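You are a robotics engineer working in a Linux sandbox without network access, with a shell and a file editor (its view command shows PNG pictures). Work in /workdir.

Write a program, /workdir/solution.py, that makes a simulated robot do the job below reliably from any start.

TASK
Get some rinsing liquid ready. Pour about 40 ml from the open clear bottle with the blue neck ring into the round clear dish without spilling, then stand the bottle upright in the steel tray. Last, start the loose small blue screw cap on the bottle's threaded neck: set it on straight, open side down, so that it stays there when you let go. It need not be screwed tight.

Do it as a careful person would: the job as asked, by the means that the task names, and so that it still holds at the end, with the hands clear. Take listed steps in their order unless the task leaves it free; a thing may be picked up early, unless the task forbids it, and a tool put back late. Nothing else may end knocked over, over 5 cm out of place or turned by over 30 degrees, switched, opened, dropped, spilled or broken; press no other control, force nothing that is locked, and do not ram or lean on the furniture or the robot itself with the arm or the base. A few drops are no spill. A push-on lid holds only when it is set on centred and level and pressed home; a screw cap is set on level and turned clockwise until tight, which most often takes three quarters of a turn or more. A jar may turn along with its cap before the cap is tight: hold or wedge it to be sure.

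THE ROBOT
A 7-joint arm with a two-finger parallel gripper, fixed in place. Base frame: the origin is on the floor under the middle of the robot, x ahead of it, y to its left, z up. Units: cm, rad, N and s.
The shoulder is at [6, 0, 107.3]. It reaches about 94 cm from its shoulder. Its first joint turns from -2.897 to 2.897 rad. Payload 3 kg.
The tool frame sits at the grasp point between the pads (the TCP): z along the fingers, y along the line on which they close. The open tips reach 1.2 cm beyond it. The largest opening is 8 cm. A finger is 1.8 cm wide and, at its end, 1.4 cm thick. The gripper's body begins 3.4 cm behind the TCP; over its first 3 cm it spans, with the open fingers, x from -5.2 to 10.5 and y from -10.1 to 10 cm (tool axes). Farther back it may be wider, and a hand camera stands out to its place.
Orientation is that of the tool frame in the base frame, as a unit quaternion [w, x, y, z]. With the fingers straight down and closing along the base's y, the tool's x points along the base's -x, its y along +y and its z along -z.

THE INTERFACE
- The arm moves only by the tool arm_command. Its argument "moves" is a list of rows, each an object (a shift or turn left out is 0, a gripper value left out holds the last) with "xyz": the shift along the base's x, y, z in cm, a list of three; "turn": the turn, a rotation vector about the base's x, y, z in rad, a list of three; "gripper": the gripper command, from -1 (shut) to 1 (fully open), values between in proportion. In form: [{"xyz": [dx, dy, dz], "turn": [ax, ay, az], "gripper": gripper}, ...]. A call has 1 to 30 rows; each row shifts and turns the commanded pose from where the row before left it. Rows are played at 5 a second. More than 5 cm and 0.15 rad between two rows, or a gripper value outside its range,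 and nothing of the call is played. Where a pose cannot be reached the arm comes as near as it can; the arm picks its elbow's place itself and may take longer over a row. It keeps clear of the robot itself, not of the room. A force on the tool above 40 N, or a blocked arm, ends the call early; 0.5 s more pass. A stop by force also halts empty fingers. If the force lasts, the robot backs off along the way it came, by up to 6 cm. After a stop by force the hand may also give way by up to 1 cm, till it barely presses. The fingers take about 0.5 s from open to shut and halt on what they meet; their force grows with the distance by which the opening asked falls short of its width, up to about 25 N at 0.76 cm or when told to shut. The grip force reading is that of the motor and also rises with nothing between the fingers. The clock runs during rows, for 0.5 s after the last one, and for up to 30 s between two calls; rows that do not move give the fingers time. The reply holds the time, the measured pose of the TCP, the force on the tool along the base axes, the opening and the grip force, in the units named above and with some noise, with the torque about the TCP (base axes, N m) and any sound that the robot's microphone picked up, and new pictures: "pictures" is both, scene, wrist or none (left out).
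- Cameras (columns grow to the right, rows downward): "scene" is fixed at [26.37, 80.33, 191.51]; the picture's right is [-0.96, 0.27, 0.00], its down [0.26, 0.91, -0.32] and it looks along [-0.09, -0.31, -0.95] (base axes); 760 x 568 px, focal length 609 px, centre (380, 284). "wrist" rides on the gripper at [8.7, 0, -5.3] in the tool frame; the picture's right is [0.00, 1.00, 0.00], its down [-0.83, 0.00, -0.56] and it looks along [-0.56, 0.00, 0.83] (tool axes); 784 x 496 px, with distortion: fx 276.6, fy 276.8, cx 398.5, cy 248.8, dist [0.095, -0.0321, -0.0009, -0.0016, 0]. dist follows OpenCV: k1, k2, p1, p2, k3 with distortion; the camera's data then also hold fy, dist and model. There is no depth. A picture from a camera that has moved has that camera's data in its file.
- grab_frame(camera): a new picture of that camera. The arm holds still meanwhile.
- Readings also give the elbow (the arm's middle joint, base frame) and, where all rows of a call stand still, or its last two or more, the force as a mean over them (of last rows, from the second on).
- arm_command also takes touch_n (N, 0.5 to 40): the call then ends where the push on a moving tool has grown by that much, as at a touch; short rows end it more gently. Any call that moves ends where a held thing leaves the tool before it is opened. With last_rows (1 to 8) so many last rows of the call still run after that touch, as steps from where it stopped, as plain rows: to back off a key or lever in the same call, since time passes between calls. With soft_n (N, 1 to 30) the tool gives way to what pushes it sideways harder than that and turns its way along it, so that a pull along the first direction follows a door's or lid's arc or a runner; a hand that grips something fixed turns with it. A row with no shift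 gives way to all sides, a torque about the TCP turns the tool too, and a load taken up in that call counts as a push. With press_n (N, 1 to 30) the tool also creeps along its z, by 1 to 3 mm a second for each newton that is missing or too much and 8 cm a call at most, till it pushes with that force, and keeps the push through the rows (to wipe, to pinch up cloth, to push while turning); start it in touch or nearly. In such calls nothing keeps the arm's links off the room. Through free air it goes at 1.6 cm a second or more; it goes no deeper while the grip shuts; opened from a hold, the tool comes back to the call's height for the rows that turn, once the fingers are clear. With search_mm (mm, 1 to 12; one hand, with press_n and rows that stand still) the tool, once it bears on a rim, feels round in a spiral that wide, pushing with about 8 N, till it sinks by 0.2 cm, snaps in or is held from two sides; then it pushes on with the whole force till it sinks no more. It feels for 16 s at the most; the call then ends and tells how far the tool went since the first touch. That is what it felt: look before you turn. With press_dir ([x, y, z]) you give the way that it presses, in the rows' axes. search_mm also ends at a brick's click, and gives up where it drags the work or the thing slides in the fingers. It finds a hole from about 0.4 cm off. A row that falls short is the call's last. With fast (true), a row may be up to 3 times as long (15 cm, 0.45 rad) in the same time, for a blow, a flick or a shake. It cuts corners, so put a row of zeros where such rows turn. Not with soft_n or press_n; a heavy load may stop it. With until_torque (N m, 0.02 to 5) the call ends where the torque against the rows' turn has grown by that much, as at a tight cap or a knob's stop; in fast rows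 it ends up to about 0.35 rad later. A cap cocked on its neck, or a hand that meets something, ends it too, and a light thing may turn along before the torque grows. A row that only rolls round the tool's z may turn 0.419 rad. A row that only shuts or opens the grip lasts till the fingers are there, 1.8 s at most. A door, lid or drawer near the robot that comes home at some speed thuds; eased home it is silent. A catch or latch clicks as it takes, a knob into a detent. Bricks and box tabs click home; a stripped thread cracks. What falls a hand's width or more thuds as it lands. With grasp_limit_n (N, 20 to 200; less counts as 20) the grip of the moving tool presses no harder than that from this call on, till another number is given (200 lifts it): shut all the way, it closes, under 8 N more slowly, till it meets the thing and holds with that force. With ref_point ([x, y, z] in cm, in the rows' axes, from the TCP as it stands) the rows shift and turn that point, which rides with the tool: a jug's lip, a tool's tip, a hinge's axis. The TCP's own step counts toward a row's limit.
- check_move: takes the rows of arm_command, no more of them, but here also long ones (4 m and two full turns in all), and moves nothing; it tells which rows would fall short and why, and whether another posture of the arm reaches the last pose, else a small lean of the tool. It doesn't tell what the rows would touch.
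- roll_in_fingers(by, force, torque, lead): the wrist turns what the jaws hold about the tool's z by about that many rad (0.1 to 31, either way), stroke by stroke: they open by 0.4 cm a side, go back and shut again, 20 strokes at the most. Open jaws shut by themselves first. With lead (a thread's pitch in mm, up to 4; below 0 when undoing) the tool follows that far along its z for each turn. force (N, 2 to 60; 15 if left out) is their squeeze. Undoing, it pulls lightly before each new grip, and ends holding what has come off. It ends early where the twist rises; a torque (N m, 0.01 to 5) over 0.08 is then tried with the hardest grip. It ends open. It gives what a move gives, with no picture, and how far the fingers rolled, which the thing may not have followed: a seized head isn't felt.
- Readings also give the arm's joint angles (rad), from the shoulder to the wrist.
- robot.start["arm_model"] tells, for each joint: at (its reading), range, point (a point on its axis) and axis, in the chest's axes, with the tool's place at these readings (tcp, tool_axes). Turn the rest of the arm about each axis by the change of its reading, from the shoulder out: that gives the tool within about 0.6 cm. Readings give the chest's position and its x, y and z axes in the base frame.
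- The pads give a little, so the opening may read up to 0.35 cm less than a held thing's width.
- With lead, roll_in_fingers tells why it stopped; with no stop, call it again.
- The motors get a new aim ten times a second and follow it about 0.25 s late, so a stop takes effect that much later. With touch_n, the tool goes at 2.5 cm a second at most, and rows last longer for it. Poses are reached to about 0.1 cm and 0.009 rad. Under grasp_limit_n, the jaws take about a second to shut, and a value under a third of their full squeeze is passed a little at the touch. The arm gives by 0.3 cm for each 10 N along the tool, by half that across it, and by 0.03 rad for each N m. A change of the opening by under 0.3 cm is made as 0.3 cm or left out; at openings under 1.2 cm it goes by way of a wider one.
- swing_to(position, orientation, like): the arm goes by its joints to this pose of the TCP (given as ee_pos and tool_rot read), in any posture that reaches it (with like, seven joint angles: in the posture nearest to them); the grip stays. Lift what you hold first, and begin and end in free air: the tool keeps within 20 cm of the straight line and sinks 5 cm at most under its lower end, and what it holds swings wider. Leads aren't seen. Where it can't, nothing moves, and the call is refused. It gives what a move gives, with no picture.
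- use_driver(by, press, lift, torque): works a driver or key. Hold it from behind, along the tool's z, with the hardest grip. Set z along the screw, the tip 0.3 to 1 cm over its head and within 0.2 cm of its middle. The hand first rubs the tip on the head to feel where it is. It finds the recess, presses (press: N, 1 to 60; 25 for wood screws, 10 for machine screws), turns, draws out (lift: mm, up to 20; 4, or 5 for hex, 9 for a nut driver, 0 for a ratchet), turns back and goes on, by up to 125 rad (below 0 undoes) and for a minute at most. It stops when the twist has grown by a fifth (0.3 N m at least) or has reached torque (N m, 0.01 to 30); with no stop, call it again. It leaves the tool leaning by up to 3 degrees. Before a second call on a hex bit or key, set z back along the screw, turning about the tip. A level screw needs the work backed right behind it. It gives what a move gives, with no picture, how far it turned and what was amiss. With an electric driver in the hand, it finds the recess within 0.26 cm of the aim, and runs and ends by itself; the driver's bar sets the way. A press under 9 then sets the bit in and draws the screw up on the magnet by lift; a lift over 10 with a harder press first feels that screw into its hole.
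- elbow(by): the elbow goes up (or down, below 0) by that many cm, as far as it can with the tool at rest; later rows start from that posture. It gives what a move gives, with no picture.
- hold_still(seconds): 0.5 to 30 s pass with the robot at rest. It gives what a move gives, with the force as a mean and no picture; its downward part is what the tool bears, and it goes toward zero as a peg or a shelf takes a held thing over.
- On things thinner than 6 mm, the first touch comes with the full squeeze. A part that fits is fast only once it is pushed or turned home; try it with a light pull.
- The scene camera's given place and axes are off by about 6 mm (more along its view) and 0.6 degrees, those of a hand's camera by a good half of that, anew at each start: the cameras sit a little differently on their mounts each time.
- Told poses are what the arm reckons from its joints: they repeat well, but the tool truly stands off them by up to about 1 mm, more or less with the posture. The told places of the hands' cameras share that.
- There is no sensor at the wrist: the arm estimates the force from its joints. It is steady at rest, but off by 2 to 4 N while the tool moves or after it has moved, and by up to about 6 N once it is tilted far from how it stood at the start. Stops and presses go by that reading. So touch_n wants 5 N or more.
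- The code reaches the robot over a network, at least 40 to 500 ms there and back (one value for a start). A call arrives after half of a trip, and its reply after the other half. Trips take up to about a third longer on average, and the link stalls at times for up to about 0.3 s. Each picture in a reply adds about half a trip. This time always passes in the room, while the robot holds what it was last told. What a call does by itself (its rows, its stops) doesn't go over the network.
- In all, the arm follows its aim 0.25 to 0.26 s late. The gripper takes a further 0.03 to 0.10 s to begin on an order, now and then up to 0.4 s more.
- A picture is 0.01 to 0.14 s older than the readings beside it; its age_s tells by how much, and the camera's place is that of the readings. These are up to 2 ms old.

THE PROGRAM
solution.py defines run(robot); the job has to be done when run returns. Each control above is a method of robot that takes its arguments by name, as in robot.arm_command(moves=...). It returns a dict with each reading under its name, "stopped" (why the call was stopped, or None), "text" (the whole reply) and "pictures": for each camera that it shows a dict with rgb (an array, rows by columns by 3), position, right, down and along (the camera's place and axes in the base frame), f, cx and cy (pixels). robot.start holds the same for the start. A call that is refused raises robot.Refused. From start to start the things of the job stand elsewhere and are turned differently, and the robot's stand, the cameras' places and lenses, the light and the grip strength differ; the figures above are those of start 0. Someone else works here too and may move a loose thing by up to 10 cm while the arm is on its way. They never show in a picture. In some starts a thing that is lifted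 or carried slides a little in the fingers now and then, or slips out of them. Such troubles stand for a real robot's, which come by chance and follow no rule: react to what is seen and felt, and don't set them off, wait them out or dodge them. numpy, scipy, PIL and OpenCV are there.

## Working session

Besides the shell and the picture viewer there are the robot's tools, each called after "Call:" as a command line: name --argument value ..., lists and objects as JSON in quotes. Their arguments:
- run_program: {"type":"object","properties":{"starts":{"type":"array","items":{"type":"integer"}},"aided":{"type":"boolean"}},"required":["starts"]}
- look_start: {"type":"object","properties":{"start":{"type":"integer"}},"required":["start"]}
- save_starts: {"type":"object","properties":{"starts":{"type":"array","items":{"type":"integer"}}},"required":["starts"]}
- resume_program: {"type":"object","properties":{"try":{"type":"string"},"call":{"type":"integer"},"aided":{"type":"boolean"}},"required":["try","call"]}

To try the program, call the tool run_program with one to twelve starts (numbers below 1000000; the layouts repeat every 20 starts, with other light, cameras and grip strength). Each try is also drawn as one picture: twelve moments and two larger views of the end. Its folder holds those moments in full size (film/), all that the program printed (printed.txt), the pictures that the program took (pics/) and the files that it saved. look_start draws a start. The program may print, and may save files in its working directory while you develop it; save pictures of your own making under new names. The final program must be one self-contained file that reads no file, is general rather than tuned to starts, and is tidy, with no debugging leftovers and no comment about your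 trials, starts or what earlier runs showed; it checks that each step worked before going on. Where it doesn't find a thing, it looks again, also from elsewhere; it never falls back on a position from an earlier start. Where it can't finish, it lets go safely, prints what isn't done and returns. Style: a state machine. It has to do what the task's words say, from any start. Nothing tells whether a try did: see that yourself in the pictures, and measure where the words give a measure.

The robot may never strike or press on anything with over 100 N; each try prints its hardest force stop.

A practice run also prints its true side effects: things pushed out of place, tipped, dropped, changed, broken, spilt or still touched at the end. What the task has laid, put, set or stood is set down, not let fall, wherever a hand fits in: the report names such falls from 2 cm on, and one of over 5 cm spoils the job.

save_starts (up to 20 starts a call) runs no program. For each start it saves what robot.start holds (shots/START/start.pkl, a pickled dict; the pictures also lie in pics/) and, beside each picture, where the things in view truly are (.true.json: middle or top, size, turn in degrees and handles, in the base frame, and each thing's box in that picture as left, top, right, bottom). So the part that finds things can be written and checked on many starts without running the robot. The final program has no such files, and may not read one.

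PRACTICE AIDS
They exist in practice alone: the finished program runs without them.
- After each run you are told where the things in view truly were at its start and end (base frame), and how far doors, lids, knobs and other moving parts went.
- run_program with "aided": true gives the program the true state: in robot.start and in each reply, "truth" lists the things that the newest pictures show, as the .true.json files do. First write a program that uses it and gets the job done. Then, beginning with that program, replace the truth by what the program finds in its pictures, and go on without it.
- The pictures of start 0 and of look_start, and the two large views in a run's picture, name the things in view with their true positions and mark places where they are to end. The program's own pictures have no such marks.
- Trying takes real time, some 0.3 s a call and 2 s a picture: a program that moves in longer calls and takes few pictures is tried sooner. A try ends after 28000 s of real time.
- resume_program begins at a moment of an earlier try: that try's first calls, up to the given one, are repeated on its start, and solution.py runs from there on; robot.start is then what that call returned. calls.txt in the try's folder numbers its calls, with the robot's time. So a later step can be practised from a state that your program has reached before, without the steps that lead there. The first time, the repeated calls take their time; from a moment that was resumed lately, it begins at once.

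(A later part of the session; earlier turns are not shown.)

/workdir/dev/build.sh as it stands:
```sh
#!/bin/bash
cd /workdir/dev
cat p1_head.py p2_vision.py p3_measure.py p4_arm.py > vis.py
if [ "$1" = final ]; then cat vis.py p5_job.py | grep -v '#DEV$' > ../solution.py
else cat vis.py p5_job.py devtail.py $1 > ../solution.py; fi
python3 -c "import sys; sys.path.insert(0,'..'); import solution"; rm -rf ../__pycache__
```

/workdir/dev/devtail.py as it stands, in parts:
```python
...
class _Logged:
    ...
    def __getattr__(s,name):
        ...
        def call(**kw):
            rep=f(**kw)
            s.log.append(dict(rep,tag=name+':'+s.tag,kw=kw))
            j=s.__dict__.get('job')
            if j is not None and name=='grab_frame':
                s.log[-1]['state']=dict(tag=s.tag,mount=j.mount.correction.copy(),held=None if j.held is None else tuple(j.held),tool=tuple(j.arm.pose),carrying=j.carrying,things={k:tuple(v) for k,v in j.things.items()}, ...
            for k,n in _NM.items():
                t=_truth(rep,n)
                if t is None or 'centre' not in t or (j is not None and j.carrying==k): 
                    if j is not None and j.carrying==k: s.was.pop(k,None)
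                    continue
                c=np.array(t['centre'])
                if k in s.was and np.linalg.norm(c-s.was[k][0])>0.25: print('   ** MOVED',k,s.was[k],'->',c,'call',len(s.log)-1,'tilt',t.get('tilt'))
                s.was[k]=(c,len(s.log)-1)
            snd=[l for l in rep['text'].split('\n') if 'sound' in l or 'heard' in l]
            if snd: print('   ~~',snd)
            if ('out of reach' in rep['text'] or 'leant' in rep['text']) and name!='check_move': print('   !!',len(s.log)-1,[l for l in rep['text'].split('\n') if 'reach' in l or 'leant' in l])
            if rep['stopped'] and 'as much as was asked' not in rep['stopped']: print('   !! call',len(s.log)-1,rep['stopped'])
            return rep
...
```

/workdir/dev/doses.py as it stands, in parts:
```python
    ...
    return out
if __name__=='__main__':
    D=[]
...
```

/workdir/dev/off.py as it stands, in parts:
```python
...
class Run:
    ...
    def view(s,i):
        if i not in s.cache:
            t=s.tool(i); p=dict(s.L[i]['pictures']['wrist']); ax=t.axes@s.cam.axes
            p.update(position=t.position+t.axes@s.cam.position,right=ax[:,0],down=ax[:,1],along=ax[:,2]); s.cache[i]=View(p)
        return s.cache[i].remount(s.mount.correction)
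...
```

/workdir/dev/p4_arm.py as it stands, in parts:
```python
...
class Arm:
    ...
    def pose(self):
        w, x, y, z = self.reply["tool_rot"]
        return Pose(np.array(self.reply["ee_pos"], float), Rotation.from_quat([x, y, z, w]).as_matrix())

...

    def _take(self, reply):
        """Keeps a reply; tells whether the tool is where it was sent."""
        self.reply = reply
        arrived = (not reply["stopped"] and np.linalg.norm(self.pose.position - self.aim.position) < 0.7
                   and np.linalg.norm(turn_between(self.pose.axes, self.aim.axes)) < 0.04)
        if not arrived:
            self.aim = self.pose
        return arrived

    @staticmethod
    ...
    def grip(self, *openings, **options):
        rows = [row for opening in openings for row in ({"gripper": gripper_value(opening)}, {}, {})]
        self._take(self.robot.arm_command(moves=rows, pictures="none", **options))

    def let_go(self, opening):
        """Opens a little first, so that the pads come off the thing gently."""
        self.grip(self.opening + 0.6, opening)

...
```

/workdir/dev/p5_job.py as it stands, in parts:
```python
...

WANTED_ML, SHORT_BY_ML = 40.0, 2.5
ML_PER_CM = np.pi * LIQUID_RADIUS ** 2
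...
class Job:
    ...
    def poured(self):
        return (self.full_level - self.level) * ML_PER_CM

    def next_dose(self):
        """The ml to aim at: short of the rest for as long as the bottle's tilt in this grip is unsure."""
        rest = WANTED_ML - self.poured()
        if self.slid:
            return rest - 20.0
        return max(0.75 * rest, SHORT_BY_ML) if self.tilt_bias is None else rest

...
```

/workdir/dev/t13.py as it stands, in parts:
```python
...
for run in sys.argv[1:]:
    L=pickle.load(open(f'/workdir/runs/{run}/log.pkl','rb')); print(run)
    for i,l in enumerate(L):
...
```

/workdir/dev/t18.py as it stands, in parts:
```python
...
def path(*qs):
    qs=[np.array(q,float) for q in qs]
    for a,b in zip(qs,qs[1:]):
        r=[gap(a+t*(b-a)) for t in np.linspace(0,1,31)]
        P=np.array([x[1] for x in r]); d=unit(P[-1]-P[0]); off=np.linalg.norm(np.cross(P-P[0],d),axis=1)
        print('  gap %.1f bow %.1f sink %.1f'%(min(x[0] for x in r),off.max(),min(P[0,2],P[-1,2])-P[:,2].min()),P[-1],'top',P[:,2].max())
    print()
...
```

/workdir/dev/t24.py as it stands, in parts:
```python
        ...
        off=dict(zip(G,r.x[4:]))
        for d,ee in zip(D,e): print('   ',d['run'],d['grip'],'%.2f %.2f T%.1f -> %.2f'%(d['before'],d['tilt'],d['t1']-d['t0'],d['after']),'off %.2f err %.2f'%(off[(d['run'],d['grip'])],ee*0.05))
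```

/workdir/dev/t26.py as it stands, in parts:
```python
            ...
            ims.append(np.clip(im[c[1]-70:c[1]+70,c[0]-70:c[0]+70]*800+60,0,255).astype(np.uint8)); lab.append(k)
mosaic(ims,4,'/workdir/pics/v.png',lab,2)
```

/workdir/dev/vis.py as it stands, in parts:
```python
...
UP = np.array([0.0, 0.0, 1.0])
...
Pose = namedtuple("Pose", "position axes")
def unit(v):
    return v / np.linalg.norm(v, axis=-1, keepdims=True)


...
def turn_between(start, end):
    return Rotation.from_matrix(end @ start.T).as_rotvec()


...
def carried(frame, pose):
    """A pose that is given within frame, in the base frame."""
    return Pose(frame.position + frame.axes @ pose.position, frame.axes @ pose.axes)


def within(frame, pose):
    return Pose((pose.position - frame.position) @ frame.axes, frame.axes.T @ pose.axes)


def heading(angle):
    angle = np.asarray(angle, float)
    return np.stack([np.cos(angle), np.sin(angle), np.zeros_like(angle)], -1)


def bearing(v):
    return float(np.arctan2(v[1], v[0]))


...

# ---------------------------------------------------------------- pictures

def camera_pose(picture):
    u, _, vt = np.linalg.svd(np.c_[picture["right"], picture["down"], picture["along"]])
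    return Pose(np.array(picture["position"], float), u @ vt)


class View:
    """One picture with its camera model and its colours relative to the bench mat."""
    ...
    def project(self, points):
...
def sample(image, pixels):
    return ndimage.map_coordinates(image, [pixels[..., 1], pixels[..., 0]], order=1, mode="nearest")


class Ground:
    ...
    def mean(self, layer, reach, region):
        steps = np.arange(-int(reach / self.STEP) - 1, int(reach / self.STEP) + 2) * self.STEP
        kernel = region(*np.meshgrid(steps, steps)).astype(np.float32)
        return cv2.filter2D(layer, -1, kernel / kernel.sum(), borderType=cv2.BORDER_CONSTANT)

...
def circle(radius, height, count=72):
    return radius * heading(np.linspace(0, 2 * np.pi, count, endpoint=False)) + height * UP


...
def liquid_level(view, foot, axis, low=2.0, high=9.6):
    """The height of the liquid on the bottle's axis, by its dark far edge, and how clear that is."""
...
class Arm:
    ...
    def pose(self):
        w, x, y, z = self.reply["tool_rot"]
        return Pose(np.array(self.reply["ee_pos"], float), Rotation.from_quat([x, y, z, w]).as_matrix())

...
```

```bash
cd /workdir/dev; cat > t33.py <<'E'
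import pickle,sys,numpy as np,cv2
from vis import *
def views(run):
    L=pickle.load(open(f'/workdir/runs/{run}/log.pkl','rb'))
    start=L[0]; w,x,y,z=start['tool_rot']
    cam=within(Pose(np.array(start['ee_pos']),Rotation.from_quat([x,y,z,w]).as_matrix()),camera_pose(start['pictures']['wrist']))
    for i,l in enumerate(L):
        st=l.get('state')
        if st and st['carrying']=='bottle' and 'wrist' in l['pictures']:
            tool=Pose(*st['tool']); b=carried(tool,Pose(*st['held']))
            if b.axes[2,2]>0.99: yield i,st,View(l['pictures']['wrist'],st['mount'],carried(tool,cam)),b,l['pictures']['wrist']['rgb']
if __name__=='__main__':
    tiles=[]
    for a in sys.argv[1:]:
        run,idx=a.split(':'); idx=[int(k) for k in idx.split(',')] if idx else None
        for i,st,v,b,rgb in views(run):
            lv,c=liquid_level(v,b.position,b.axes[:,2],4.5,7.8)
            print(run,i,st['tag'],'%.2f %.2f'%(lv,c))
            if idx and i in idx:
                S=5; x0,y0,W,H=340,150,125,110
                p=v.project(b.position+5.6*b.axes[:,2]); x0=int(p[0]-W/2); y0=int(p[1]-H*0.65)
                t=cv2.resize(np.asarray(rgb)[y0:y0+H,x0:x0+W],None,fx=S,fy=S,interpolation=cv2.INTER_CUBIC).astype(np.float32)
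                lo,hi=np.percentile(t,2),np.percentile(t,98); t=np.clip((t-lo)/(hi-lo)*255,0,255).astype(np.uint8).copy()
                away=bearing(b.position+6.5*UP-v.position)
                for q in v.project(b.position+lv*b.axes[:,2]+2.6*heading(away+np.radians(np.arange(-80,81,20)))):
                    cv2.circle(t,tuple(int(k) for k in (q-[x0,y0]+0.5)*S),2,(255,0,0),-1)
                cv2.putText(t,f'{run} {i} {lv:.2f}',(5,20),0,0.6,(255,255,0),2)
                tiles.append(t)
    if tiles:
        while len(tiles)%3: tiles.append(tiles[0]*0)
        cv2.imwrite('/workdir/pics/v.png',np.vstack([np.hstack(tiles[k:k+3]) for k in range(0,len(tiles),3)])[...,::-1])
E
python3 t33.py 020_start8: 020_start12: 020_start15: 020_start0:
```

```text
020_start8 20 grasp_bottle 7.26 0.86
020_start8 23 pour 7.28 0.86
020_start8 25 pour 7.26 0.77
020_start8 27 pour 7.24 0.72
020_start8 41 pour 5.76 0.73
020_start8 56 pour 5.70 0.72
020_start8 71 pour 5.62 0.75
020_start8 86 pour 5.26 0.74
020_start8 89 stand_bottle 5.26 0.86
020_start8 91 stand_bottle 5.28 0.89
020_start8 93 stand_bottle 5.28 0.88
020_start8 95 stand_bottle 5.32 0.90
020_start8 97 stand_bottle 5.32 0.95
020_start12 20 grasp_bottle 7.26 0.87
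020_start12 23 pour 7.28 0.87
020_start12 25 pour 7.28 0.85
020_start12 27 pour 7.28 0.88
020_start12 29 pour 7.26 0.88
020_start12 43 pour 5.80 0.91
020_start12 45 regrip 6.06 0.91
020_start12 47 regrip 6.06 0.92
020_start12 49 regrip 6.06 0.90
020_start12 84 grasp_bottle 6.08 0.92
020_start12 87 pour 6.08 0.89
020_start12 89 pour 6.08 0.92
020_start12 91 pour 6.08 0.90
020_start12 93 pour 6.08 0.90
020_start12 107 pour 5.58 0.89
020_start12 122 pour 5.54 0.89
020_start12 137 pour 5.54 0.88
020_start12 152 pour 5.52 0.88
020_start12 154 regrip 5.38 0.91
020_start12 156 regrip 5.38 0.92
020_start12 158 regrip 5.38 0.88
020_start12 181 grasp_bottle 5.34 0.86
020_start12 184 stand_bottle 5.34 0.90
020_start12 186 stand_bottle 6.04 0.38
020_start12 211 grasp_bottle 5.40 0.87
020_start12 214 stand_bottle 5.34 0.90
020_start12 216 stand_bottle 5.38 0.94
020_start12 218 stand_bottle 5.38 0.95
020_start15 20 grasp_bottle 7.30 0.74
020_start15 23 pour 7.30 0.72
020_start15 25 pour 7.30 0.71
020_start15 27 pour 7.28 0.73
020_start15 29 pour 7.28 0.72
020_start15 43 pour 5.72 0.77
020_start15 58 pour 5.50 0.81
020_start15 61 stand_bottle 5.54 0.79
020_start15 63 stand_bottle 5.54 0.78
020_start15 65 stand_bottle 5.54 0.83
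020_start15 67 stand_bottle 5.58 0.86
020_start15 69 stand_bottle 5.56 0.82
020_start0 28 grasp_bottle 7.36 0.91
020_start0 31 pour 7.36 0.90
020_start0 33 pour 7.34 0.87
020_start0 35 pour 7.32 0.72
020_start0 49 pour 6.06 0.83
020_start0 64 pour 5.62 0.80
020_start0 79 pour 5.40 0.82
020_start0 82 stand_bottle 5.24 0.90
020_start0 84 stand_bottle 5.24 0.85
020_start0 86 stand_bottle 5.26 0.88
020_start0 88 stand_bottle 5.26 0.88
020_start0 90 stand_bottle 5.28 0.89
020_start0 92 stand_bottle 5.28 0.90
```

```bash
cd /workdir/dev; python3 t33.py 020_start0:64,79,82 020_start8:41,56,71 >/dev/null
```

```text
(no output)
```

View /workdir/pics/v.png

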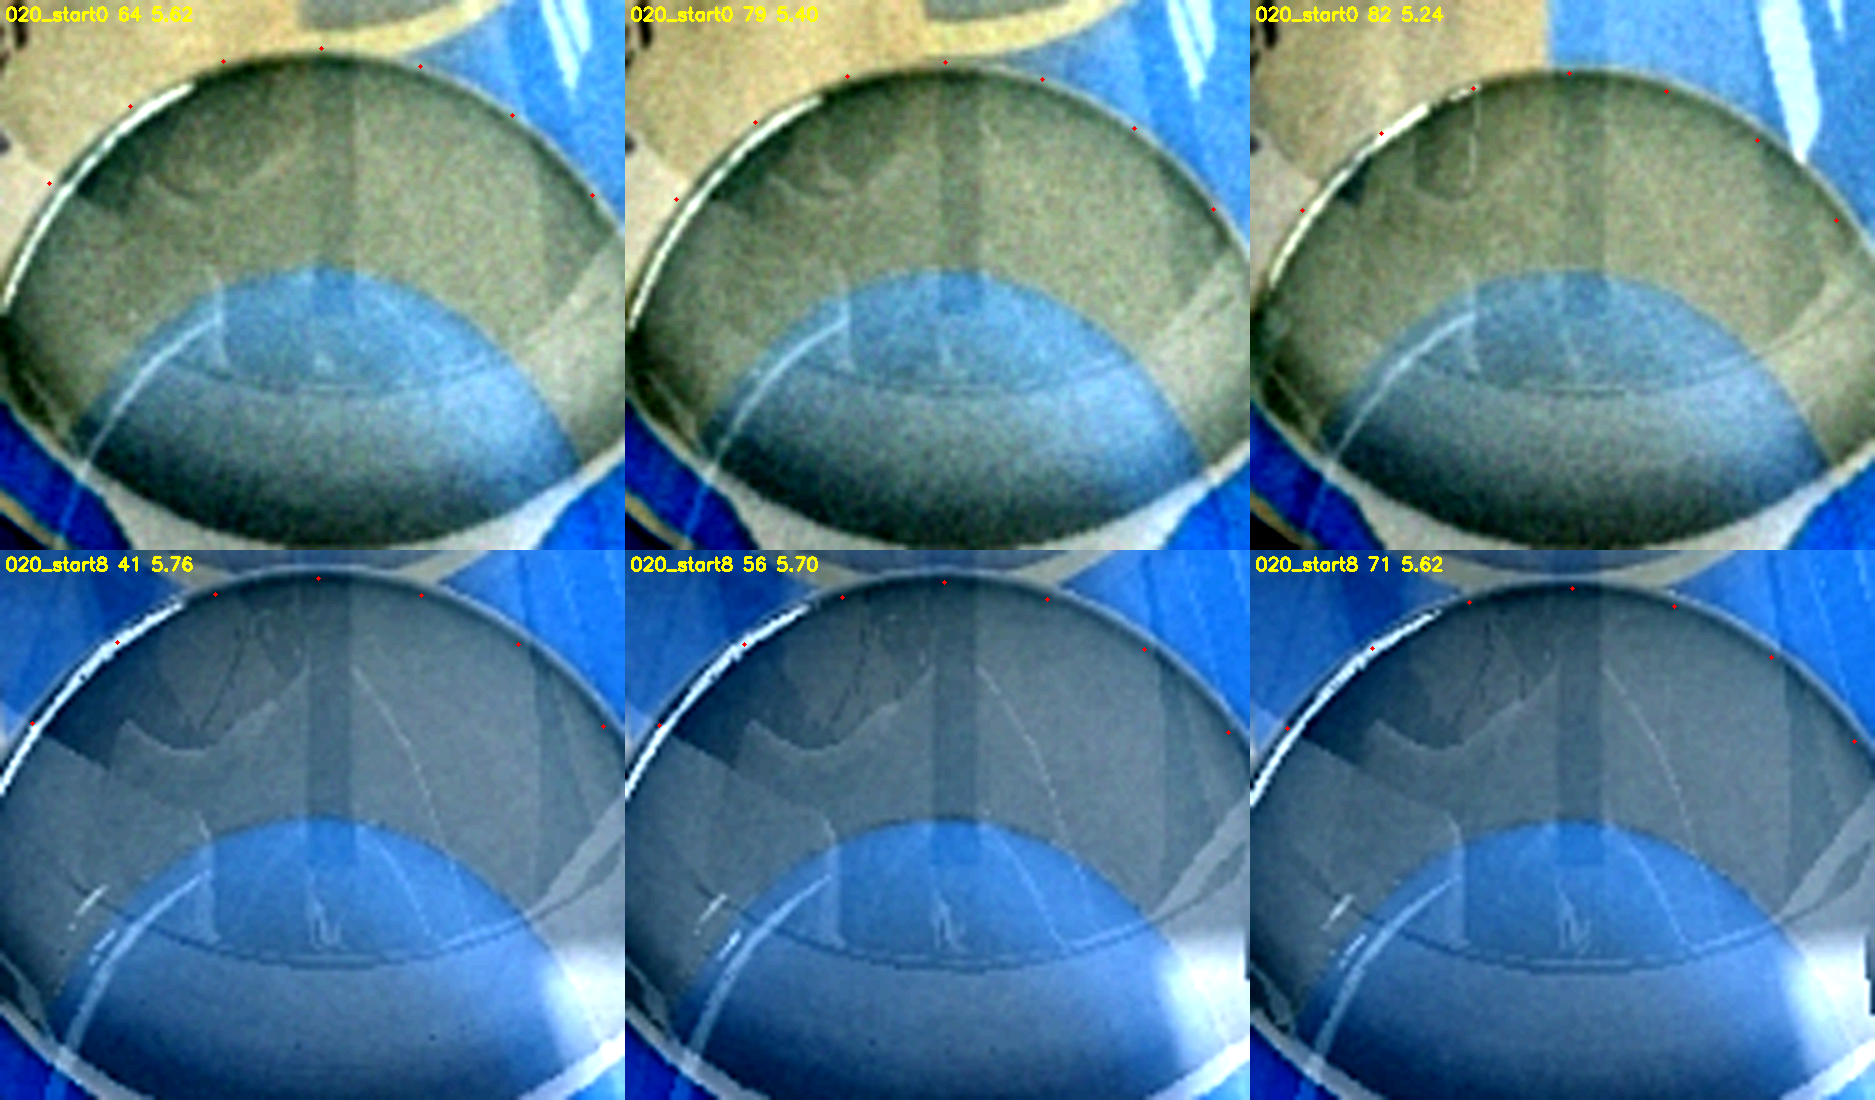

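```bash
cd /workdir/dev; cat > t34.py <<'E'
import glob,pickle,numpy as np
from t33 import *
def level2(view, foot, axis, low, high, mode):
    heights = np.arange(low, high, 0.02)
    away = bearing(foot + axis * RING_HEIGHT / 2 - view.position)
    angles = np.radians(np.linspace(-80, 80, 65))
    pixels = view.project(foot + heights[:, None, None] * axis + LIQUID_RADIUS * heading(away + angles))
    tangents = np.gradient(pixels, axis=1)
    outward = unit(np.stack([-tangents[..., 1], tangents[..., 0]], -1))
    s=lambda d: sample(view.light, pixels + d * outward)
    if mode==0: evidence=np.tanh((s(1.2)-s(-1.2))/0.04)
    if mode==1: evidence=np.tanh(np.minimum(s(2)-s(0),3*(s(-3)-s(0)))/0.1)
    if mode==2: evidence=np.tanh((s(1.2)-s(-1.2))/0.04)*0.5+0.5*np.tanh((s(-4)-s(-1.5))/0.04)
    if mode==3: evidence=np.minimum(np.tanh((s(1.5)-s(0))/0.06),np.tanh((s(-1.5)-s(0))/0.015))
    if mode==4: evidence=0.5*(np.tanh((s(1.5)-s(0))/0.06)+np.tanh((s(-1.5)-s(0))/0.02))
    if mode==5: evidence=0.5*(np.tanh((s(2)-s(0))/0.1)+np.tanh((s(-2)-s(0))/0.04))
    rows, columns = np.indices(evidence.shape)
    slants = np.linspace(-1, 1, 21) * 0.5 / 0.02
    scores = np.array([ndimage.map_coordinates(evidence, [rows + slant * np.sin(angles), columns], order=1).mean(1)
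                       for slant in slants]).max(0)
    k=scores.argmax(); rest=scores[np.abs(heights-heights[k])>0.4]
    return float(heights[k]), float(scores[k]), float(rest.max())
if __name__=='__main__':
    G={}
    for r in sorted(glob.glob('/workdir/runs/019*')+glob.glob('/workdir/runs/020*')):
        run=r.split('/')[-1]; L=pickle.load(open(r+'/log.pkl','rb'))
        tilted=[i for i,l in enumerate(L) if 'state' in l and l['state']['carrying']=='bottle' and (l['state']['tool'][1]@l['state']['held'][1])[2,2]<0.3]
        for i,st,v,b,rgb in views(run):
            if st['opening']<5.2: continue
            nx=next((l['state'] for l in L[i+1:] if 'state' in l),st)
            if np.abs(nx['held'][0]-st['held'][0]).max()>1e-6 and nx['carrying']: continue
            n=sum(1 for a,c in zip(tilted,tilted[1:]+[10**6]) if c-a>4 and a<i)
            G.setdefault((run,n,tuple(np.round(st['held'][0],3))),[]).append([level2(v,b.position,b.axes[:,2],3.0,9.6,m) for m in range(6)])
    pickle.dump(G,open('t34.pkl','wb'))
    for m in range(6):
        d=np.concatenate([np.array(g)[:,m,0]-np.median(np.array(g)[:,m,0]) for g in G.values() if len(g)>2])
        a=np.concatenate([np.array(g)[:,m] for g in G.values()]); z=np.concatenate([np.array(g)[:,0] for g in G.values()])
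        full=np.array([np.median(np.array(g)[:,m,0]) for k,g in G.items() if k[1]==0 and len(g)>2])
        print(m,len(d),'rms %.3f'%np.sqrt(np.mean(np.clip(d,-.3,.3)**2)),'>0.07:',(np.abs(d)>0.07).sum(),'>0.3:',(np.abs(d)>0.3).sum(),'score p2 %.2f med %.2f'%(np.percentile(a[:,1],2),np.median(a[:,1])),'margin p2 %.2f'%np.percentile(a[:,1]-a[:,2],2),'vs0 %.3f'%np.median(a[:,0]-z[:,0]),'full',full.mean().round(3),full.std().round(3))
E
time python3 t34.py
```

```text
0 305 rms 0.051 >0.07: 13 >0.3: 7 score p2 0.47 med 0.84 margin p2 0.12 vs0 0.000 full 7.339 0.204
1 305 rms 0.082 >0.07: 33 >0.3: 19 score p2 -0.00 med 0.24 margin p2 0.01 vs0 -0.140 full 7.136 0.497
2 305 rms 0.048 >0.07: 11 >0.3: 6 score p2 0.30 med 0.63 margin p2 0.06 vs0 -0.020 full 7.175 0.416
3 305 rms 0.102 >0.07: 63 >0.3: 29 score p2 -0.05 med 0.11 margin p2 0.00 vs0 -0.140 full 7.075 0.42
4 305 rms 0.064 >0.07: 31 >0.3: 9 score p2 0.21 med 0.39 margin p2 0.01 vs0 -0.140 full 7.127 0.163
5 305 rms 0.069 >0.07: 26 >0.3: 12 score p2 0.21 med 0.36 margin p2 0.00 vs0 -0.140 full 7.166 0.037
real	0m50.143s
user	0m47.985s
sys	0m2.058s
```

```bash
cd /workdir/dev; cat > t35.py <<'E'
import glob,pickle,numpy as np
from t33 import *
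G=pickle.load(open('t34.pkl','rb'))
for k,g in G.items():
    g=np.array(g)[:,0]
    if np.ptp(g[:,0])>0.3 or (k[1]==0 and abs(np.median(g[:,0])-7.3)>0.1): print(k[:2],g[:,0].round(2),g[:,1].round(2))
def level3(view, foot, axis, low, high):
    heights = np.arange(low, high, 0.02)
    away = bearing(foot + axis * RING_HEIGHT / 2 - view.position)
    angles = np.radians(np.linspace(-80, 80, 65))
    pixels = view.project(foot + heights[:, None, None] * axis + LIQUID_RADIUS * heading(away + angles))
    tangents = np.gradient(pixels, axis=1)
    outward = unit(np.stack([-tangents[..., 1], tangents[..., 0]], -1))
    s=lambda d: sample(view.light, pixels + d * outward)
    evidence=np.tanh((s(1.2)-s(-1.2))/0.04)
    rows, columns = np.indices(evidence.shape)
    slants = np.linspace(-1, 1, 21) * 0.5 / 0.02
    along=lambda e,slant: ndimage.map_coordinates(e, [rows + slant * np.sin(angles), columns], order=1)
    scores = np.array([along(evidence,slant).mean(1) for slant in slants])
    j,k=np.unravel_index(scores.argmax(),scores.shape)
    out=[heights[k]]
    near=(heights>heights[k]-0.4)&(heights<heights[k]+0.05)
    mid=slice(12,53)
    prof=along(s(0),slants[j])[:,mid].mean(1)
    m=np.where(near,prof,9).argmin(); out.append(heights[m])
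    out.append(heights[m+np.argmax(prof[m:]>prof[m]+0.05)])
    val=np.tanh((s(2)-s(0))/0.1)+np.tanh((s(-2)-s(0))/0.04)
    sc=np.array([along(val,slant).mean(1) for slant in slants]).max(0); out.append(heights[np.where(near,sc,-9).argmax()])
    val=s(2)+s(-2)-2*s(0)
    sc=np.array([np.median(along(val,slant),1) for slant in slants]).max(0); out.append(heights[np.where(near,sc,-9).argmax()])
    return out
G={}
for r in sorted(glob.glob('/workdir/runs/019*')+glob.glob('/workdir/runs/020*')):
    run=r.split('/')[-1]; L=pickle.load(open(r+'/log.pkl','rb'))
    tilted=[i for i,l in enumerate(L) if 'state' in l and l['state']['carrying']=='bottle' and (l['state']['tool'][1]@l['state']['held'][1])[2,2]<0.3]
    for i,st,v,b,rgb in views(run):
        if st['opening']<5.2: continue
        nx=next((l['state'] for l in L[i+1:] if 'state' in l),st)
        if np.abs(nx['held'][0]-st['held'][0]).max()>1e-6 and nx['carrying']: continue
        n=sum(1 for a,c in zip(tilted,tilted[1:]+[10**6]) if c-a>4 and a<i)
        G.setdefault((run,n,tuple(np.round(st['held'][0],3))),[]).append(level3(v,b.position,b.axes[:,2],4.0,8.0))
for m in range(5):
    d=np.concatenate([np.array(g)[:,m]-np.median(np.array(g)[:,m]) for g in G.values() if len(g)>2])
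    full=np.array([np.median(np.array(g)[:,m]) for k,g in G.items() if k[1]==0 and len(g)>2])
    print(m,len(d),'rms %.3f'%np.sqrt(np.mean(d[np.abs(d)<0.3]**2)),'>0.05:',(np.abs(d)>0.05).sum(),'>0.3:',(np.abs(d)>0.3).sum(),'full',full.mean().round(3),full.std().round(3))
for k,g in G.items():
    if k[0] in('020_start0','020_start8','020_start15'): print(k[:2],np.array(g)[:,[0,1,3]].T.round(2).tolist())
E
time python3 t35.py
```

```text
('019_start0', 0) [7.3  7.3  9.22 9.18] [0.89 0.91 0.55 0.55]
('019_start12', 0) [7.32 4.64] [0.88 0.54]
('019_start6', 1) [6.4  3.78] [0.9  0.72]
('019_start6', 1) [6.36 3.66] [0.91 0.8 ]
('019_start7', 3) [5.96 3.58] [0.8  0.64]
('020_start12', 5) [5.34 5.34 6.04] [0.86 0.9  0.38]
('020_start17', 0) [7.3  7.32 7.3  7.42 7.62] [0.82 0.73 0.65 0.58 0.67]
('020_start19', 0) [7.28 7.28 7.28 7.98] [0.66 0.63 0.6  0.5 ]
0 305 rms 0.028 >0.05: 16 >0.3: 5 full 7.219 0.337
1 305 rms 0.048 >0.05: 38 >0.3: 5 full 7.093 0.344
2 305 rms 0.039 >0.05: 26 >0.3: 4 full 7.233 0.349
3 305 rms 0.036 >0.05: 30 >0.3: 5 full 7.091 0.338
4 305 rms 0.033 >0.05: 42 >0.3: 5 full 7.155 0.333
('020_start0', 0) [[7.36, 7.36, 7.34, 7.32], [7.18, 7.24, 7.22, 7.2], [7.22, 7.24, 7.22, 7.18]]
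('020_start0', 1) [[6.06], [5.92], [5.9]]
('020_start0', 2) [[5.62], [5.22], [5.42]]
('020_start0', 3) [[5.4, 5.24, 5.24, 5.26, 5.26, 5.28, 5.28], [5.0, 5.08, 5.1, 5.1, 5.1, 5.12, 5.12], [5.22, 5.08, 5.08, 5.1, 5.1, 5.12, 5.14]]
('020_start15', 0) [[7.3, 7.3, 7.3, 7.28, 7.28], [7.12, 7.16, 7.14, 7.14, 7.14], [7.12, 7.14, 7.14, 7.14, 7.14]]
('020_start15', 1) [[5.72], [5.56], [5.54]]
('020_start15', 2) [[5.5, 5.54, 5.54, 5.54, 5.58, 5.56], [5.34, 5.36, 5.36, 5.36, 5.38, 5.38], [5.34, 5.34, 5.38, 5.36, 5.4, 5.4]]
('020_start8', 0) [[7.26, 7.28, 7.26, 7.24], [7.12, 7.18, 7.16, 7.16], [7.14, 7.16, 7.14, 7.12]]
('020_start8', 1) [[5.76], [5.66], [5.76]]
('020_start8', 2) [[5.7], [5.6], [5.7]]
('020_start8', 3) [[5.62], [5.5], [5.62]]
('020_start8', 4) [[5.26, 5.26, 5.28, 5.28, 5.32, 5.32], [5.16, 5.16, 5.16, 5.16, 5.18, 5.16], [5.24, 5.12, 5.14, 5.16, 5.18, 5.18]]
real	0m23.018s
user	0m21.560s
sys	0m1.518s
```

```bash
cd /workdir/dev; cat > t36.py <<'E'
import glob,pickle,numpy as np,os
from t33 import *
if not os.path.exists('t36.pkl'):
    G={}
    for r in sorted(glob.glob('/workdir/runs/01[6-9]*')+glob.glob('/workdir/runs/020*')):
        if not os.path.exists(r+'/log.pkl'): continue
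        run=r.split('/')[-1]; L=pickle.load(open(r+'/log.pkl','rb'))
        tilted=[i for i,l in enumerate(L) if 'state' in l and l['state']['carrying']=='bottle' and (l['state']['tool'][1]@l['state']['held'][1])[2,2]<0.3]
        for i,st,v,b,rgb in views(run):
            if st['opening']<5.2: continue
            nx=next((l['state'] for l in L[i+1:] if 'state' in l),st)
            if nx['held'] is None or np.abs(nx['held'][0]-st['held'][0]).max()>1e-6 and nx['carrying']: continue
            if np.linalg.norm(st['held'][0]-[-8,0,0])>0.15: continue
            n=sum(1 for a,c in zip(tilted,tilted[1:]+[10**6]) if c-a>4 and a<i)
            del v.grey,v.violet,v.dye
            G.setdefault((run,n,tuple(np.round(st['held'][0],3))),[]).append((i,v,b))
    pickle.dump(G,open('t36.pkl','wb'))
G=pickle.load(open('t36.pkl','rb'))
def level(view, foot, axis, low, high, mode):
    heights = np.arange(low, high, 0.02)
    away = bearing(foot + axis * RING_HEIGHT / 2 - view.position)
    angles = np.radians(np.linspace(-80, 80, 65))
    pixels = view.project(foot + heights[:, None, None] * axis + LIQUID_RADIUS * heading(away + angles))
    tangents = np.gradient(pixels, axis=1)
    outward = unit(np.stack([-tangents[..., 1], tangents[..., 0]], -1))
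    s=lambda d: sample(view.light, pixels + d * outward)
    t=np.tanh
    if mode==0: e=t((s(1.2)-s(-1.2))/0.04)
    if mode==1: e=t((s(0.7)-s(-0.7))/0.03)-0.3*t(np.maximum(s(-1.2)-s(-2.6),0)/0.04)
    if mode==2: e=t((s(1.2)-s(-1.2))/0.04)-0.5*t(np.maximum(s(-1.2)-s(-3),0)/0.04)
    if mode==3: e=t((s(1.2)-s(-1.2))/0.04)-1.0*t(np.maximum(s(-1.2)-s(-3),0)/0.08)
    if mode==4: e=t((s(1.2)-s(-1.2))/0.06)-0.5*t(np.maximum(s(-1.0)-s(-2.5),0)/0.03)
    if mode==5: e=t((s(1.2)-s(-1.2))/0.04)-0.2*t((s(-1.2)-s(-3.5))/0.04)
    rows, columns = np.indices(e.shape)
    slants = np.linspace(-1, 1, 11) * 0.25 / 0.02
    scores = np.array([ndimage.map_coordinates(e, [rows + slant * np.sin(angles), columns], order=1).mean(1) for slant in slants]).max(0)
    return heights[scores.argmax()],scores.max()
if __name__=='__main__':
  for m in range(6):
    R={k:np.array([level(v,b.position,b.axes[:,2],3.0,9.6,m) for i,v,b in g]) for k,g in G.items()}
    d=np.concatenate([r[:,0]-np.median(r[:,0]) for r in R.values() if len(r)>2])
    full=np.array([np.median(r[:,0]) for k,r in R.items() if k[1]==0 and len(r)>2]); sc=np.concatenate([r[:,1] for r in R.values()])
    print(m,len(d),'rms %.3f'%np.sqrt(np.mean(d[np.abs(d)<0.3]**2)),'>0.05:',(np.abs(d)>0.05).sum(),'>0.3:',(np.abs(d)>0.3).sum(),'full',np.median(full).round(3),full.std().round(3),'score',np.percentile(sc,[1,5,50]).round(2))
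    print('    ',[(k[0][4:],k[1],r[:,0].round(2).tolist()) for k,r in R.items() if np.ptp(r[:,0])>0.11])
    print('    ',[(k[0][9:],r[0,0].round(2)) for k,r in R.items() if k[0] in ('020_start0','020_start8','020_start15')])
E
time python3 t36.py | sed 's/np.float64//g'
```

```text
0 276 rms 0.026 >0.05: 18 >0.3: 6 full 7.295 0.209 score [0.52 0.6  0.84]
     [('start0', 0, [7.3, 7.3, 9.18, 9.18]), ('start12', 0, [7.32, 4.64]), ('start6', 1, [6.4, 3.82]), ('start6', 1, [6.36, 3.66]), ('start7', 3, [5.96, 3.58]), ('start0', 3, [5.4, 5.24, 5.24, 5.26, 5.26, 5.28, 5.28]), ('start12', 5, [5.34, 5.34, 6.04]), ('start17', 0, [7.3, 7.32, 7.3, 7.42, 7.44]), ('start17', 2, [5.44, 5.22, 5.3, 5.3, 5.32, 5.34, 5.34]), ('start19', 0, [7.28, 7.28, 7.3, 7.98]), ('start19', 3, [5.42, 5.52, 5.38, 5.36, 5.4, 5.4, 5.42, 5.46, 5.4])]
     [('0', (7.36)), ('0', (6.06)), ('0', (5.62)), ('0', (5.4)), ('15', (7.3)), ('15', (5.72)), ('15', (5.5)), ('8', (7.26)), ('8', (5.76)), ('8', (5.7)), ('8', (5.62)), ('8', (5.26))]
1 276 rms 0.025 >0.05: 19 >0.3: 5 full 7.28 0.208 score [0.43 0.56 0.76]
     [('start0', 0, [7.28, 7.3, 9.16, 9.16]), ('start12', 0, [7.32, 4.62]), ('start6', 1, [6.38, 3.84]), ('start6', 1, [6.36, 3.66]), ('start7', 3, [5.96, 3.56]), ('start0', 3, [5.38, 5.22, 5.24, 5.26, 5.24, 5.26, 5.28]), ('start12', 5, [5.34, 5.32, 6.02]), ('start17', 0, [7.3, 7.32, 7.3, 7.42, 7.42]), ('start17', 2, [5.42, 5.22, 5.3, 5.3, 5.32, 5.34, 5.34]), ('start19', 3, [5.48, 5.5, 5.38, 5.36, 5.4, 5.4, 5.4, 5.46, 5.4])]
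     [('0', (7.34)), ('0', (6.04)), ('0', (5.58)), ('0', (5.38)), ('15', (7.28)), ('15', (5.7)), ('15', (5.5)), ('8', (7.26)), ('8', (5.76)), ('8', (5.68)), ('8', (5.6)), ('8', (5.24))]
2 276 rms 0.027 >0.05: 19 >0.3: 5 full 7.27 0.209 score [0.4  0.52 0.77]
     [('start0', 0, [7.28, 7.28, 9.16, 9.16]), ('start12', 0, [7.3, 4.58]), ('start6', 1, [6.38, 3.8]), ('start6', 1, [6.36, 3.66]), ('start7', 3, [5.94, 3.56]), ('start0', 3, [5.38, 5.22, 5.22, 5.24, 5.24, 5.26, 5.26]), ('start12', 5, [5.32, 5.32, 6.02]), ('start17', 0, [7.28, 7.3, 7.3, 7.42, 7.42]), ('start17', 2, [5.44, 5.22, 5.3, 5.3, 5.3, 5.32, 5.34]), ('start19', 3, [5.48, 5.52, 5.36, 5.36, 5.38, 5.38, 5.4, 5.46, 5.4])]
     [('0', (7.32)), ('0', (6.04)), ('0', (5.6)), ('0', (5.38)), ('15', (7.28)), ('15', (5.7)), ('15', (5.5)), ('8', (7.24)), ('8', (5.74)), ('8', (5.68)), ('8', (5.6)), ('8', (5.24))]
3 276 rms 0.026 >0.05: 20 >0.3: 5 full 7.27 0.205 score [0.35 0.49 0.76]
     [('start0', 0, [7.26, 7.28, 9.12, 9.16]), ('start12', 0, [7.3, 4.56]), ('start6', 1, [6.38, 3.8]), ('start6', 1, [6.36, 3.66]), ('start7', 3, [5.94, 3.56]), ('start0', 3, [5.36, 5.22, 5.22, 5.24, 5.24, 5.26, 5.26]), ('start12', 5, [5.32, 5.32, 6.02]), ('start17', 0, [7.26, 7.3, 7.3, 7.28, 7.42]), ('start17', 2, [5.44, 5.22, 5.3, 5.3, 5.3, 5.32, 5.34]), ('start19', 3, [5.5, 5.52, 5.36, 5.36, 5.38, 5.38, 5.4, 5.44, 5.4])]
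     [('0', (7.32)), ('0', (6.04)), ('0', (5.58)), ('0', (5.36)), ('15', (7.26)), ('15', (5.68)), ('15', (5.48)), ('8', (7.24)), ('8', (5.74)), ('8', (5.68)), ('8', (5.58)), ('8', (5.24))]
4 276 rms 0.026 >0.05: 17 >0.3: 5 full 7.265 0.195 score [0.32 0.4  0.62]
     [('start0', 0, [7.28, 7.28, 9.02, 9.14]), ('start12', 0, [7.3, 4.58]), ('start6', 1, [6.38, 3.82]), ('start6', 1, [6.36, 3.64]), ('start7', 3, [5.92, 3.54]), ('start0', 3, [5.36, 5.2, 5.22, 5.24, 5.22, 5.24, 5.26]), ('start12', 5, [5.32, 5.32, 6.0]), ('start17', 0, [7.26, 7.3, 7.3, 7.28, 7.42]), ('start17', 2, [5.42, 5.2, 5.28, 5.28, 5.3, 5.32, 5.32]), ('start19', 3, [5.42, 5.5, 5.36, 5.36, 5.38, 5.38, 5.4, 5.44, 5.38])]
     [('0', (7.32)), ('0', (6.02)), ('0', (5.56)), ('0', (5.36)), ('15', (7.26)), ('15', (5.68)), ('15', (5.48)), ('8', (7.24)), ('8', (5.72)), ('8', (5.66)), ('8', (5.56)), ('8', (5.22))]
5 276 rms 0.026 >0.05: 16 >0.3: 5 full 7.28 0.207 score [0.53 0.65 0.88]
     [('start0', 0, [7.28, 7.28, 9.16, 9.16]), ('start12', 0, [7.3, 4.58]), ('start6', 1, [6.38, 3.82]), ('start6', 1, [6.36, 3.66]), ('start7', 3, [5.96, 3.56]), ('start0', 3, [5.38, 5.22, 5.22, 5.26, 5.24, 5.26, 5.26]), ('start12', 5, [5.32, 5.32, 6.02]), ('start17', 0, [7.3, 7.32, 7.3, 7.42, 7.42]), ('start17', 2, [5.44, 5.22, 5.3, 5.3, 5.3, 5.32, 5.34]), ('start19', 3, [5.48, 5.52, 5.36, 5.36, 5.38, 5.38, 5.4, 5.46, 5.38])]
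     [('0', (7.34)), ('0', (6.04)), ('0', (5.6)), ('0', (5.38)), ('15', (7.28)), ('15', (5.7)), ('15', (5.5)), ('8', (7.24)), ('8', (5.76)), ('8', (5.68)), ('8', (5.6)), ('8', (5.24))]
real	0m33.477s
user	0m30.651s
sys	0m2.907s
```

```bash
cd /workdir/dev; cat > t37.py <<'E'
from t36 import *
tiles=[]
for key,sel in ((('020_start0',3),[0,1,4]),(('020_start17',2),[0,1,3]),(('020_start19',3),[0,1,2]),(('020_start17',0),[0,3,4])):
    g=[g for k,g in G.items() if k[:2]==key][0]
    for n in sel:
        i,view,b=g[n]; foot,axis=b.position,b.axes[:,2]
        c=5.3 if key[1] else 7.3
        heights=np.arange(c+0.9,c-0.9,-0.008); away=bearing(foot+axis*6.5-view.position); angles=np.radians(np.linspace(80,-80,500))
        im=sample(view.light,view.project(foot+heights[:,None,None]*axis+2.6*heading(away+angles)))
        t=np.repeat(np.clip((im-im.min())/np.ptp(im)*255,0,255).astype(np.uint8)[...,None],3,2).copy()
        for h in np.arange(-0.6,0.61,0.2): t[int((0.9-h)/0.008),::25]=(255,0,0); 
        t[int(0.9/0.008),::5]=(255,0,0)
        cv2.putText(t,f'{key[0]} {i} {level(view,foot,axis,3,9.6,0)[0]:.2f}',(5,215),0,0.6,(255,255,0),2); tiles.append(t)
cv2.imwrite('/workdir/pics/v.png',np.vstack([np.hstack(tiles[k:k+3]) for k in range(0,len(tiles),3)])[...,::-1])
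E
python3 t37.py
```

```text
(no output)
```

View /workdir/pics/v.png

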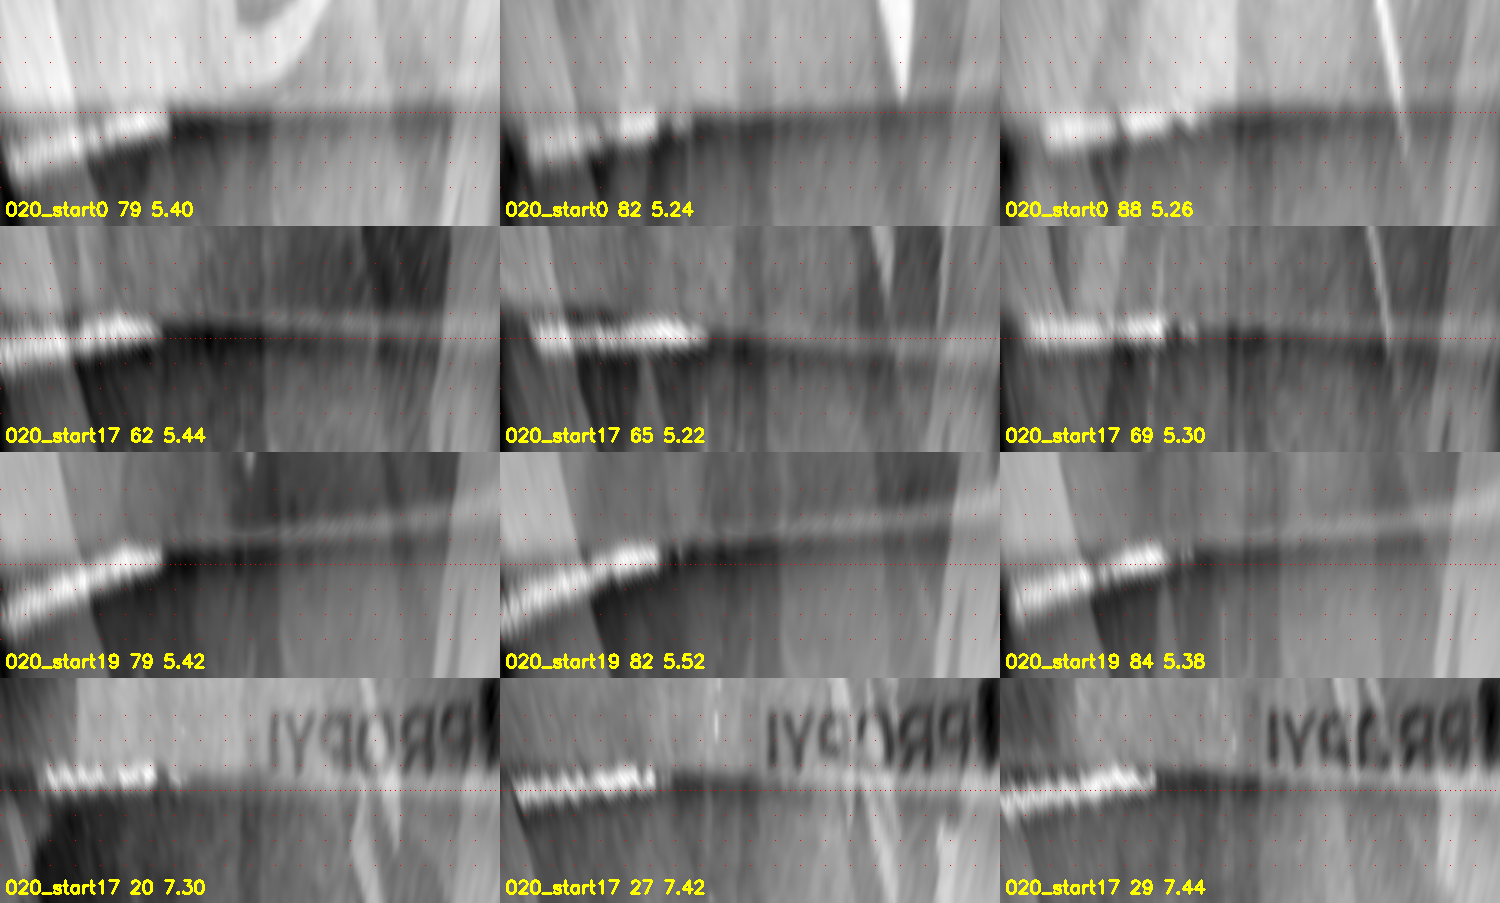

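```bash
cd /workdir/dev; python3 - <<'E'
import re
p=open('p4_arm.py').read()
p=p.replace('''        """Keeps a reply; tells whether the tool is where it was sent."""
        self.reply = reply
        arrived = (not reply["stopped"] and np.linalg.norm(self.pose.position - self.aim.position) < 0.7
                   and np.linalg.norm(turn_between(self.pose.axes, self.aim.axes)) < 0.04)
        if not arrived:
            self.aim = self.pose
        return arrived
''','''        """Keeps a reply; tells whether the tool is where it was sent, after a moment if it lags."""
        self.reply = reply
        if not reply["stopped"] and not self._at_aim():
            self.reply = self.robot.hold_still(seconds=1.0)
        arrived = not reply["stopped"] and self._at_aim()
        if not arrived:
            self.aim = self.pose
        return arrived
''')
p=p.replace('''    def _take(self, reply):''','''    def _at_aim(self):
        return (np.linalg.norm(self.pose.position - self.aim.position) < 0.7
                and np.linalg.norm(turn_between(self.pose.axes, self.aim.axes)) < 0.04)

    def _take(self, reply):''')
p=p.replace('''        """Opens a little first, so that the pads come off the thing gently."""
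        self.grip(self.opening + 0.6, opening)''','''        """Opens in small steps first, so that the pads come off the thing gently."""
        self.grip(self.opening + 0.25, self.opening + 0.6, opening)''')
open('p4_arm.py','w').write(p)
p=open('p5_job.py').read()
p=p.replace("WANTED_ML, SHORT_BY_ML = 40.0, 2.5","WANTED_ML, SHORT_BY_ML = 40.0, 3.5")
p=p.replace('''        """The ml to aim at: short of the rest for as long as the bottle's tilt in this grip is unsure."""
        rest = WANTED_ML - self.poured()
        if self.slid:
            return rest - 20.0
        return max(0.75 * rest, SHORT_BY_ML) if self.tilt_bias is None else rest''','''        """The ml to aim at: the shorter of the rest, the less sure the bottle's tilt in this grip is."""
        rest = WANTED_ML - self.poured()
        if self.slid:
            return rest - 20.0
        return max(0.75 * rest if self.tilt_bias is None else rest - 1.0, SHORT_BY_ML)''')
open('p5_job.py','w').write(p)
E
./build.sh; sed -n '/^    def _at_aim/,/^    @static/p' p4_arm.py
```

```text
    def _at_aim(self):
        return (np.linalg.norm(self.pose.position - self.aim.position) < 0.7
                and np.linalg.norm(turn_between(self.pose.axes, self.aim.axes)) < 0.04)

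    def _take(self, reply):
        """Keeps a reply; tells whether the tool is where it was sent, after a moment if it lags."""
        self.reply = reply
        if not reply["stopped"] and not self._at_aim():
            self.reply = self.robot.hold_still(seconds=1.0)
        arrived = not reply["stopped"] and self._at_aim()
        if not arrived:
            self.aim = self.pose
        return arrived

    @staticmethod
```

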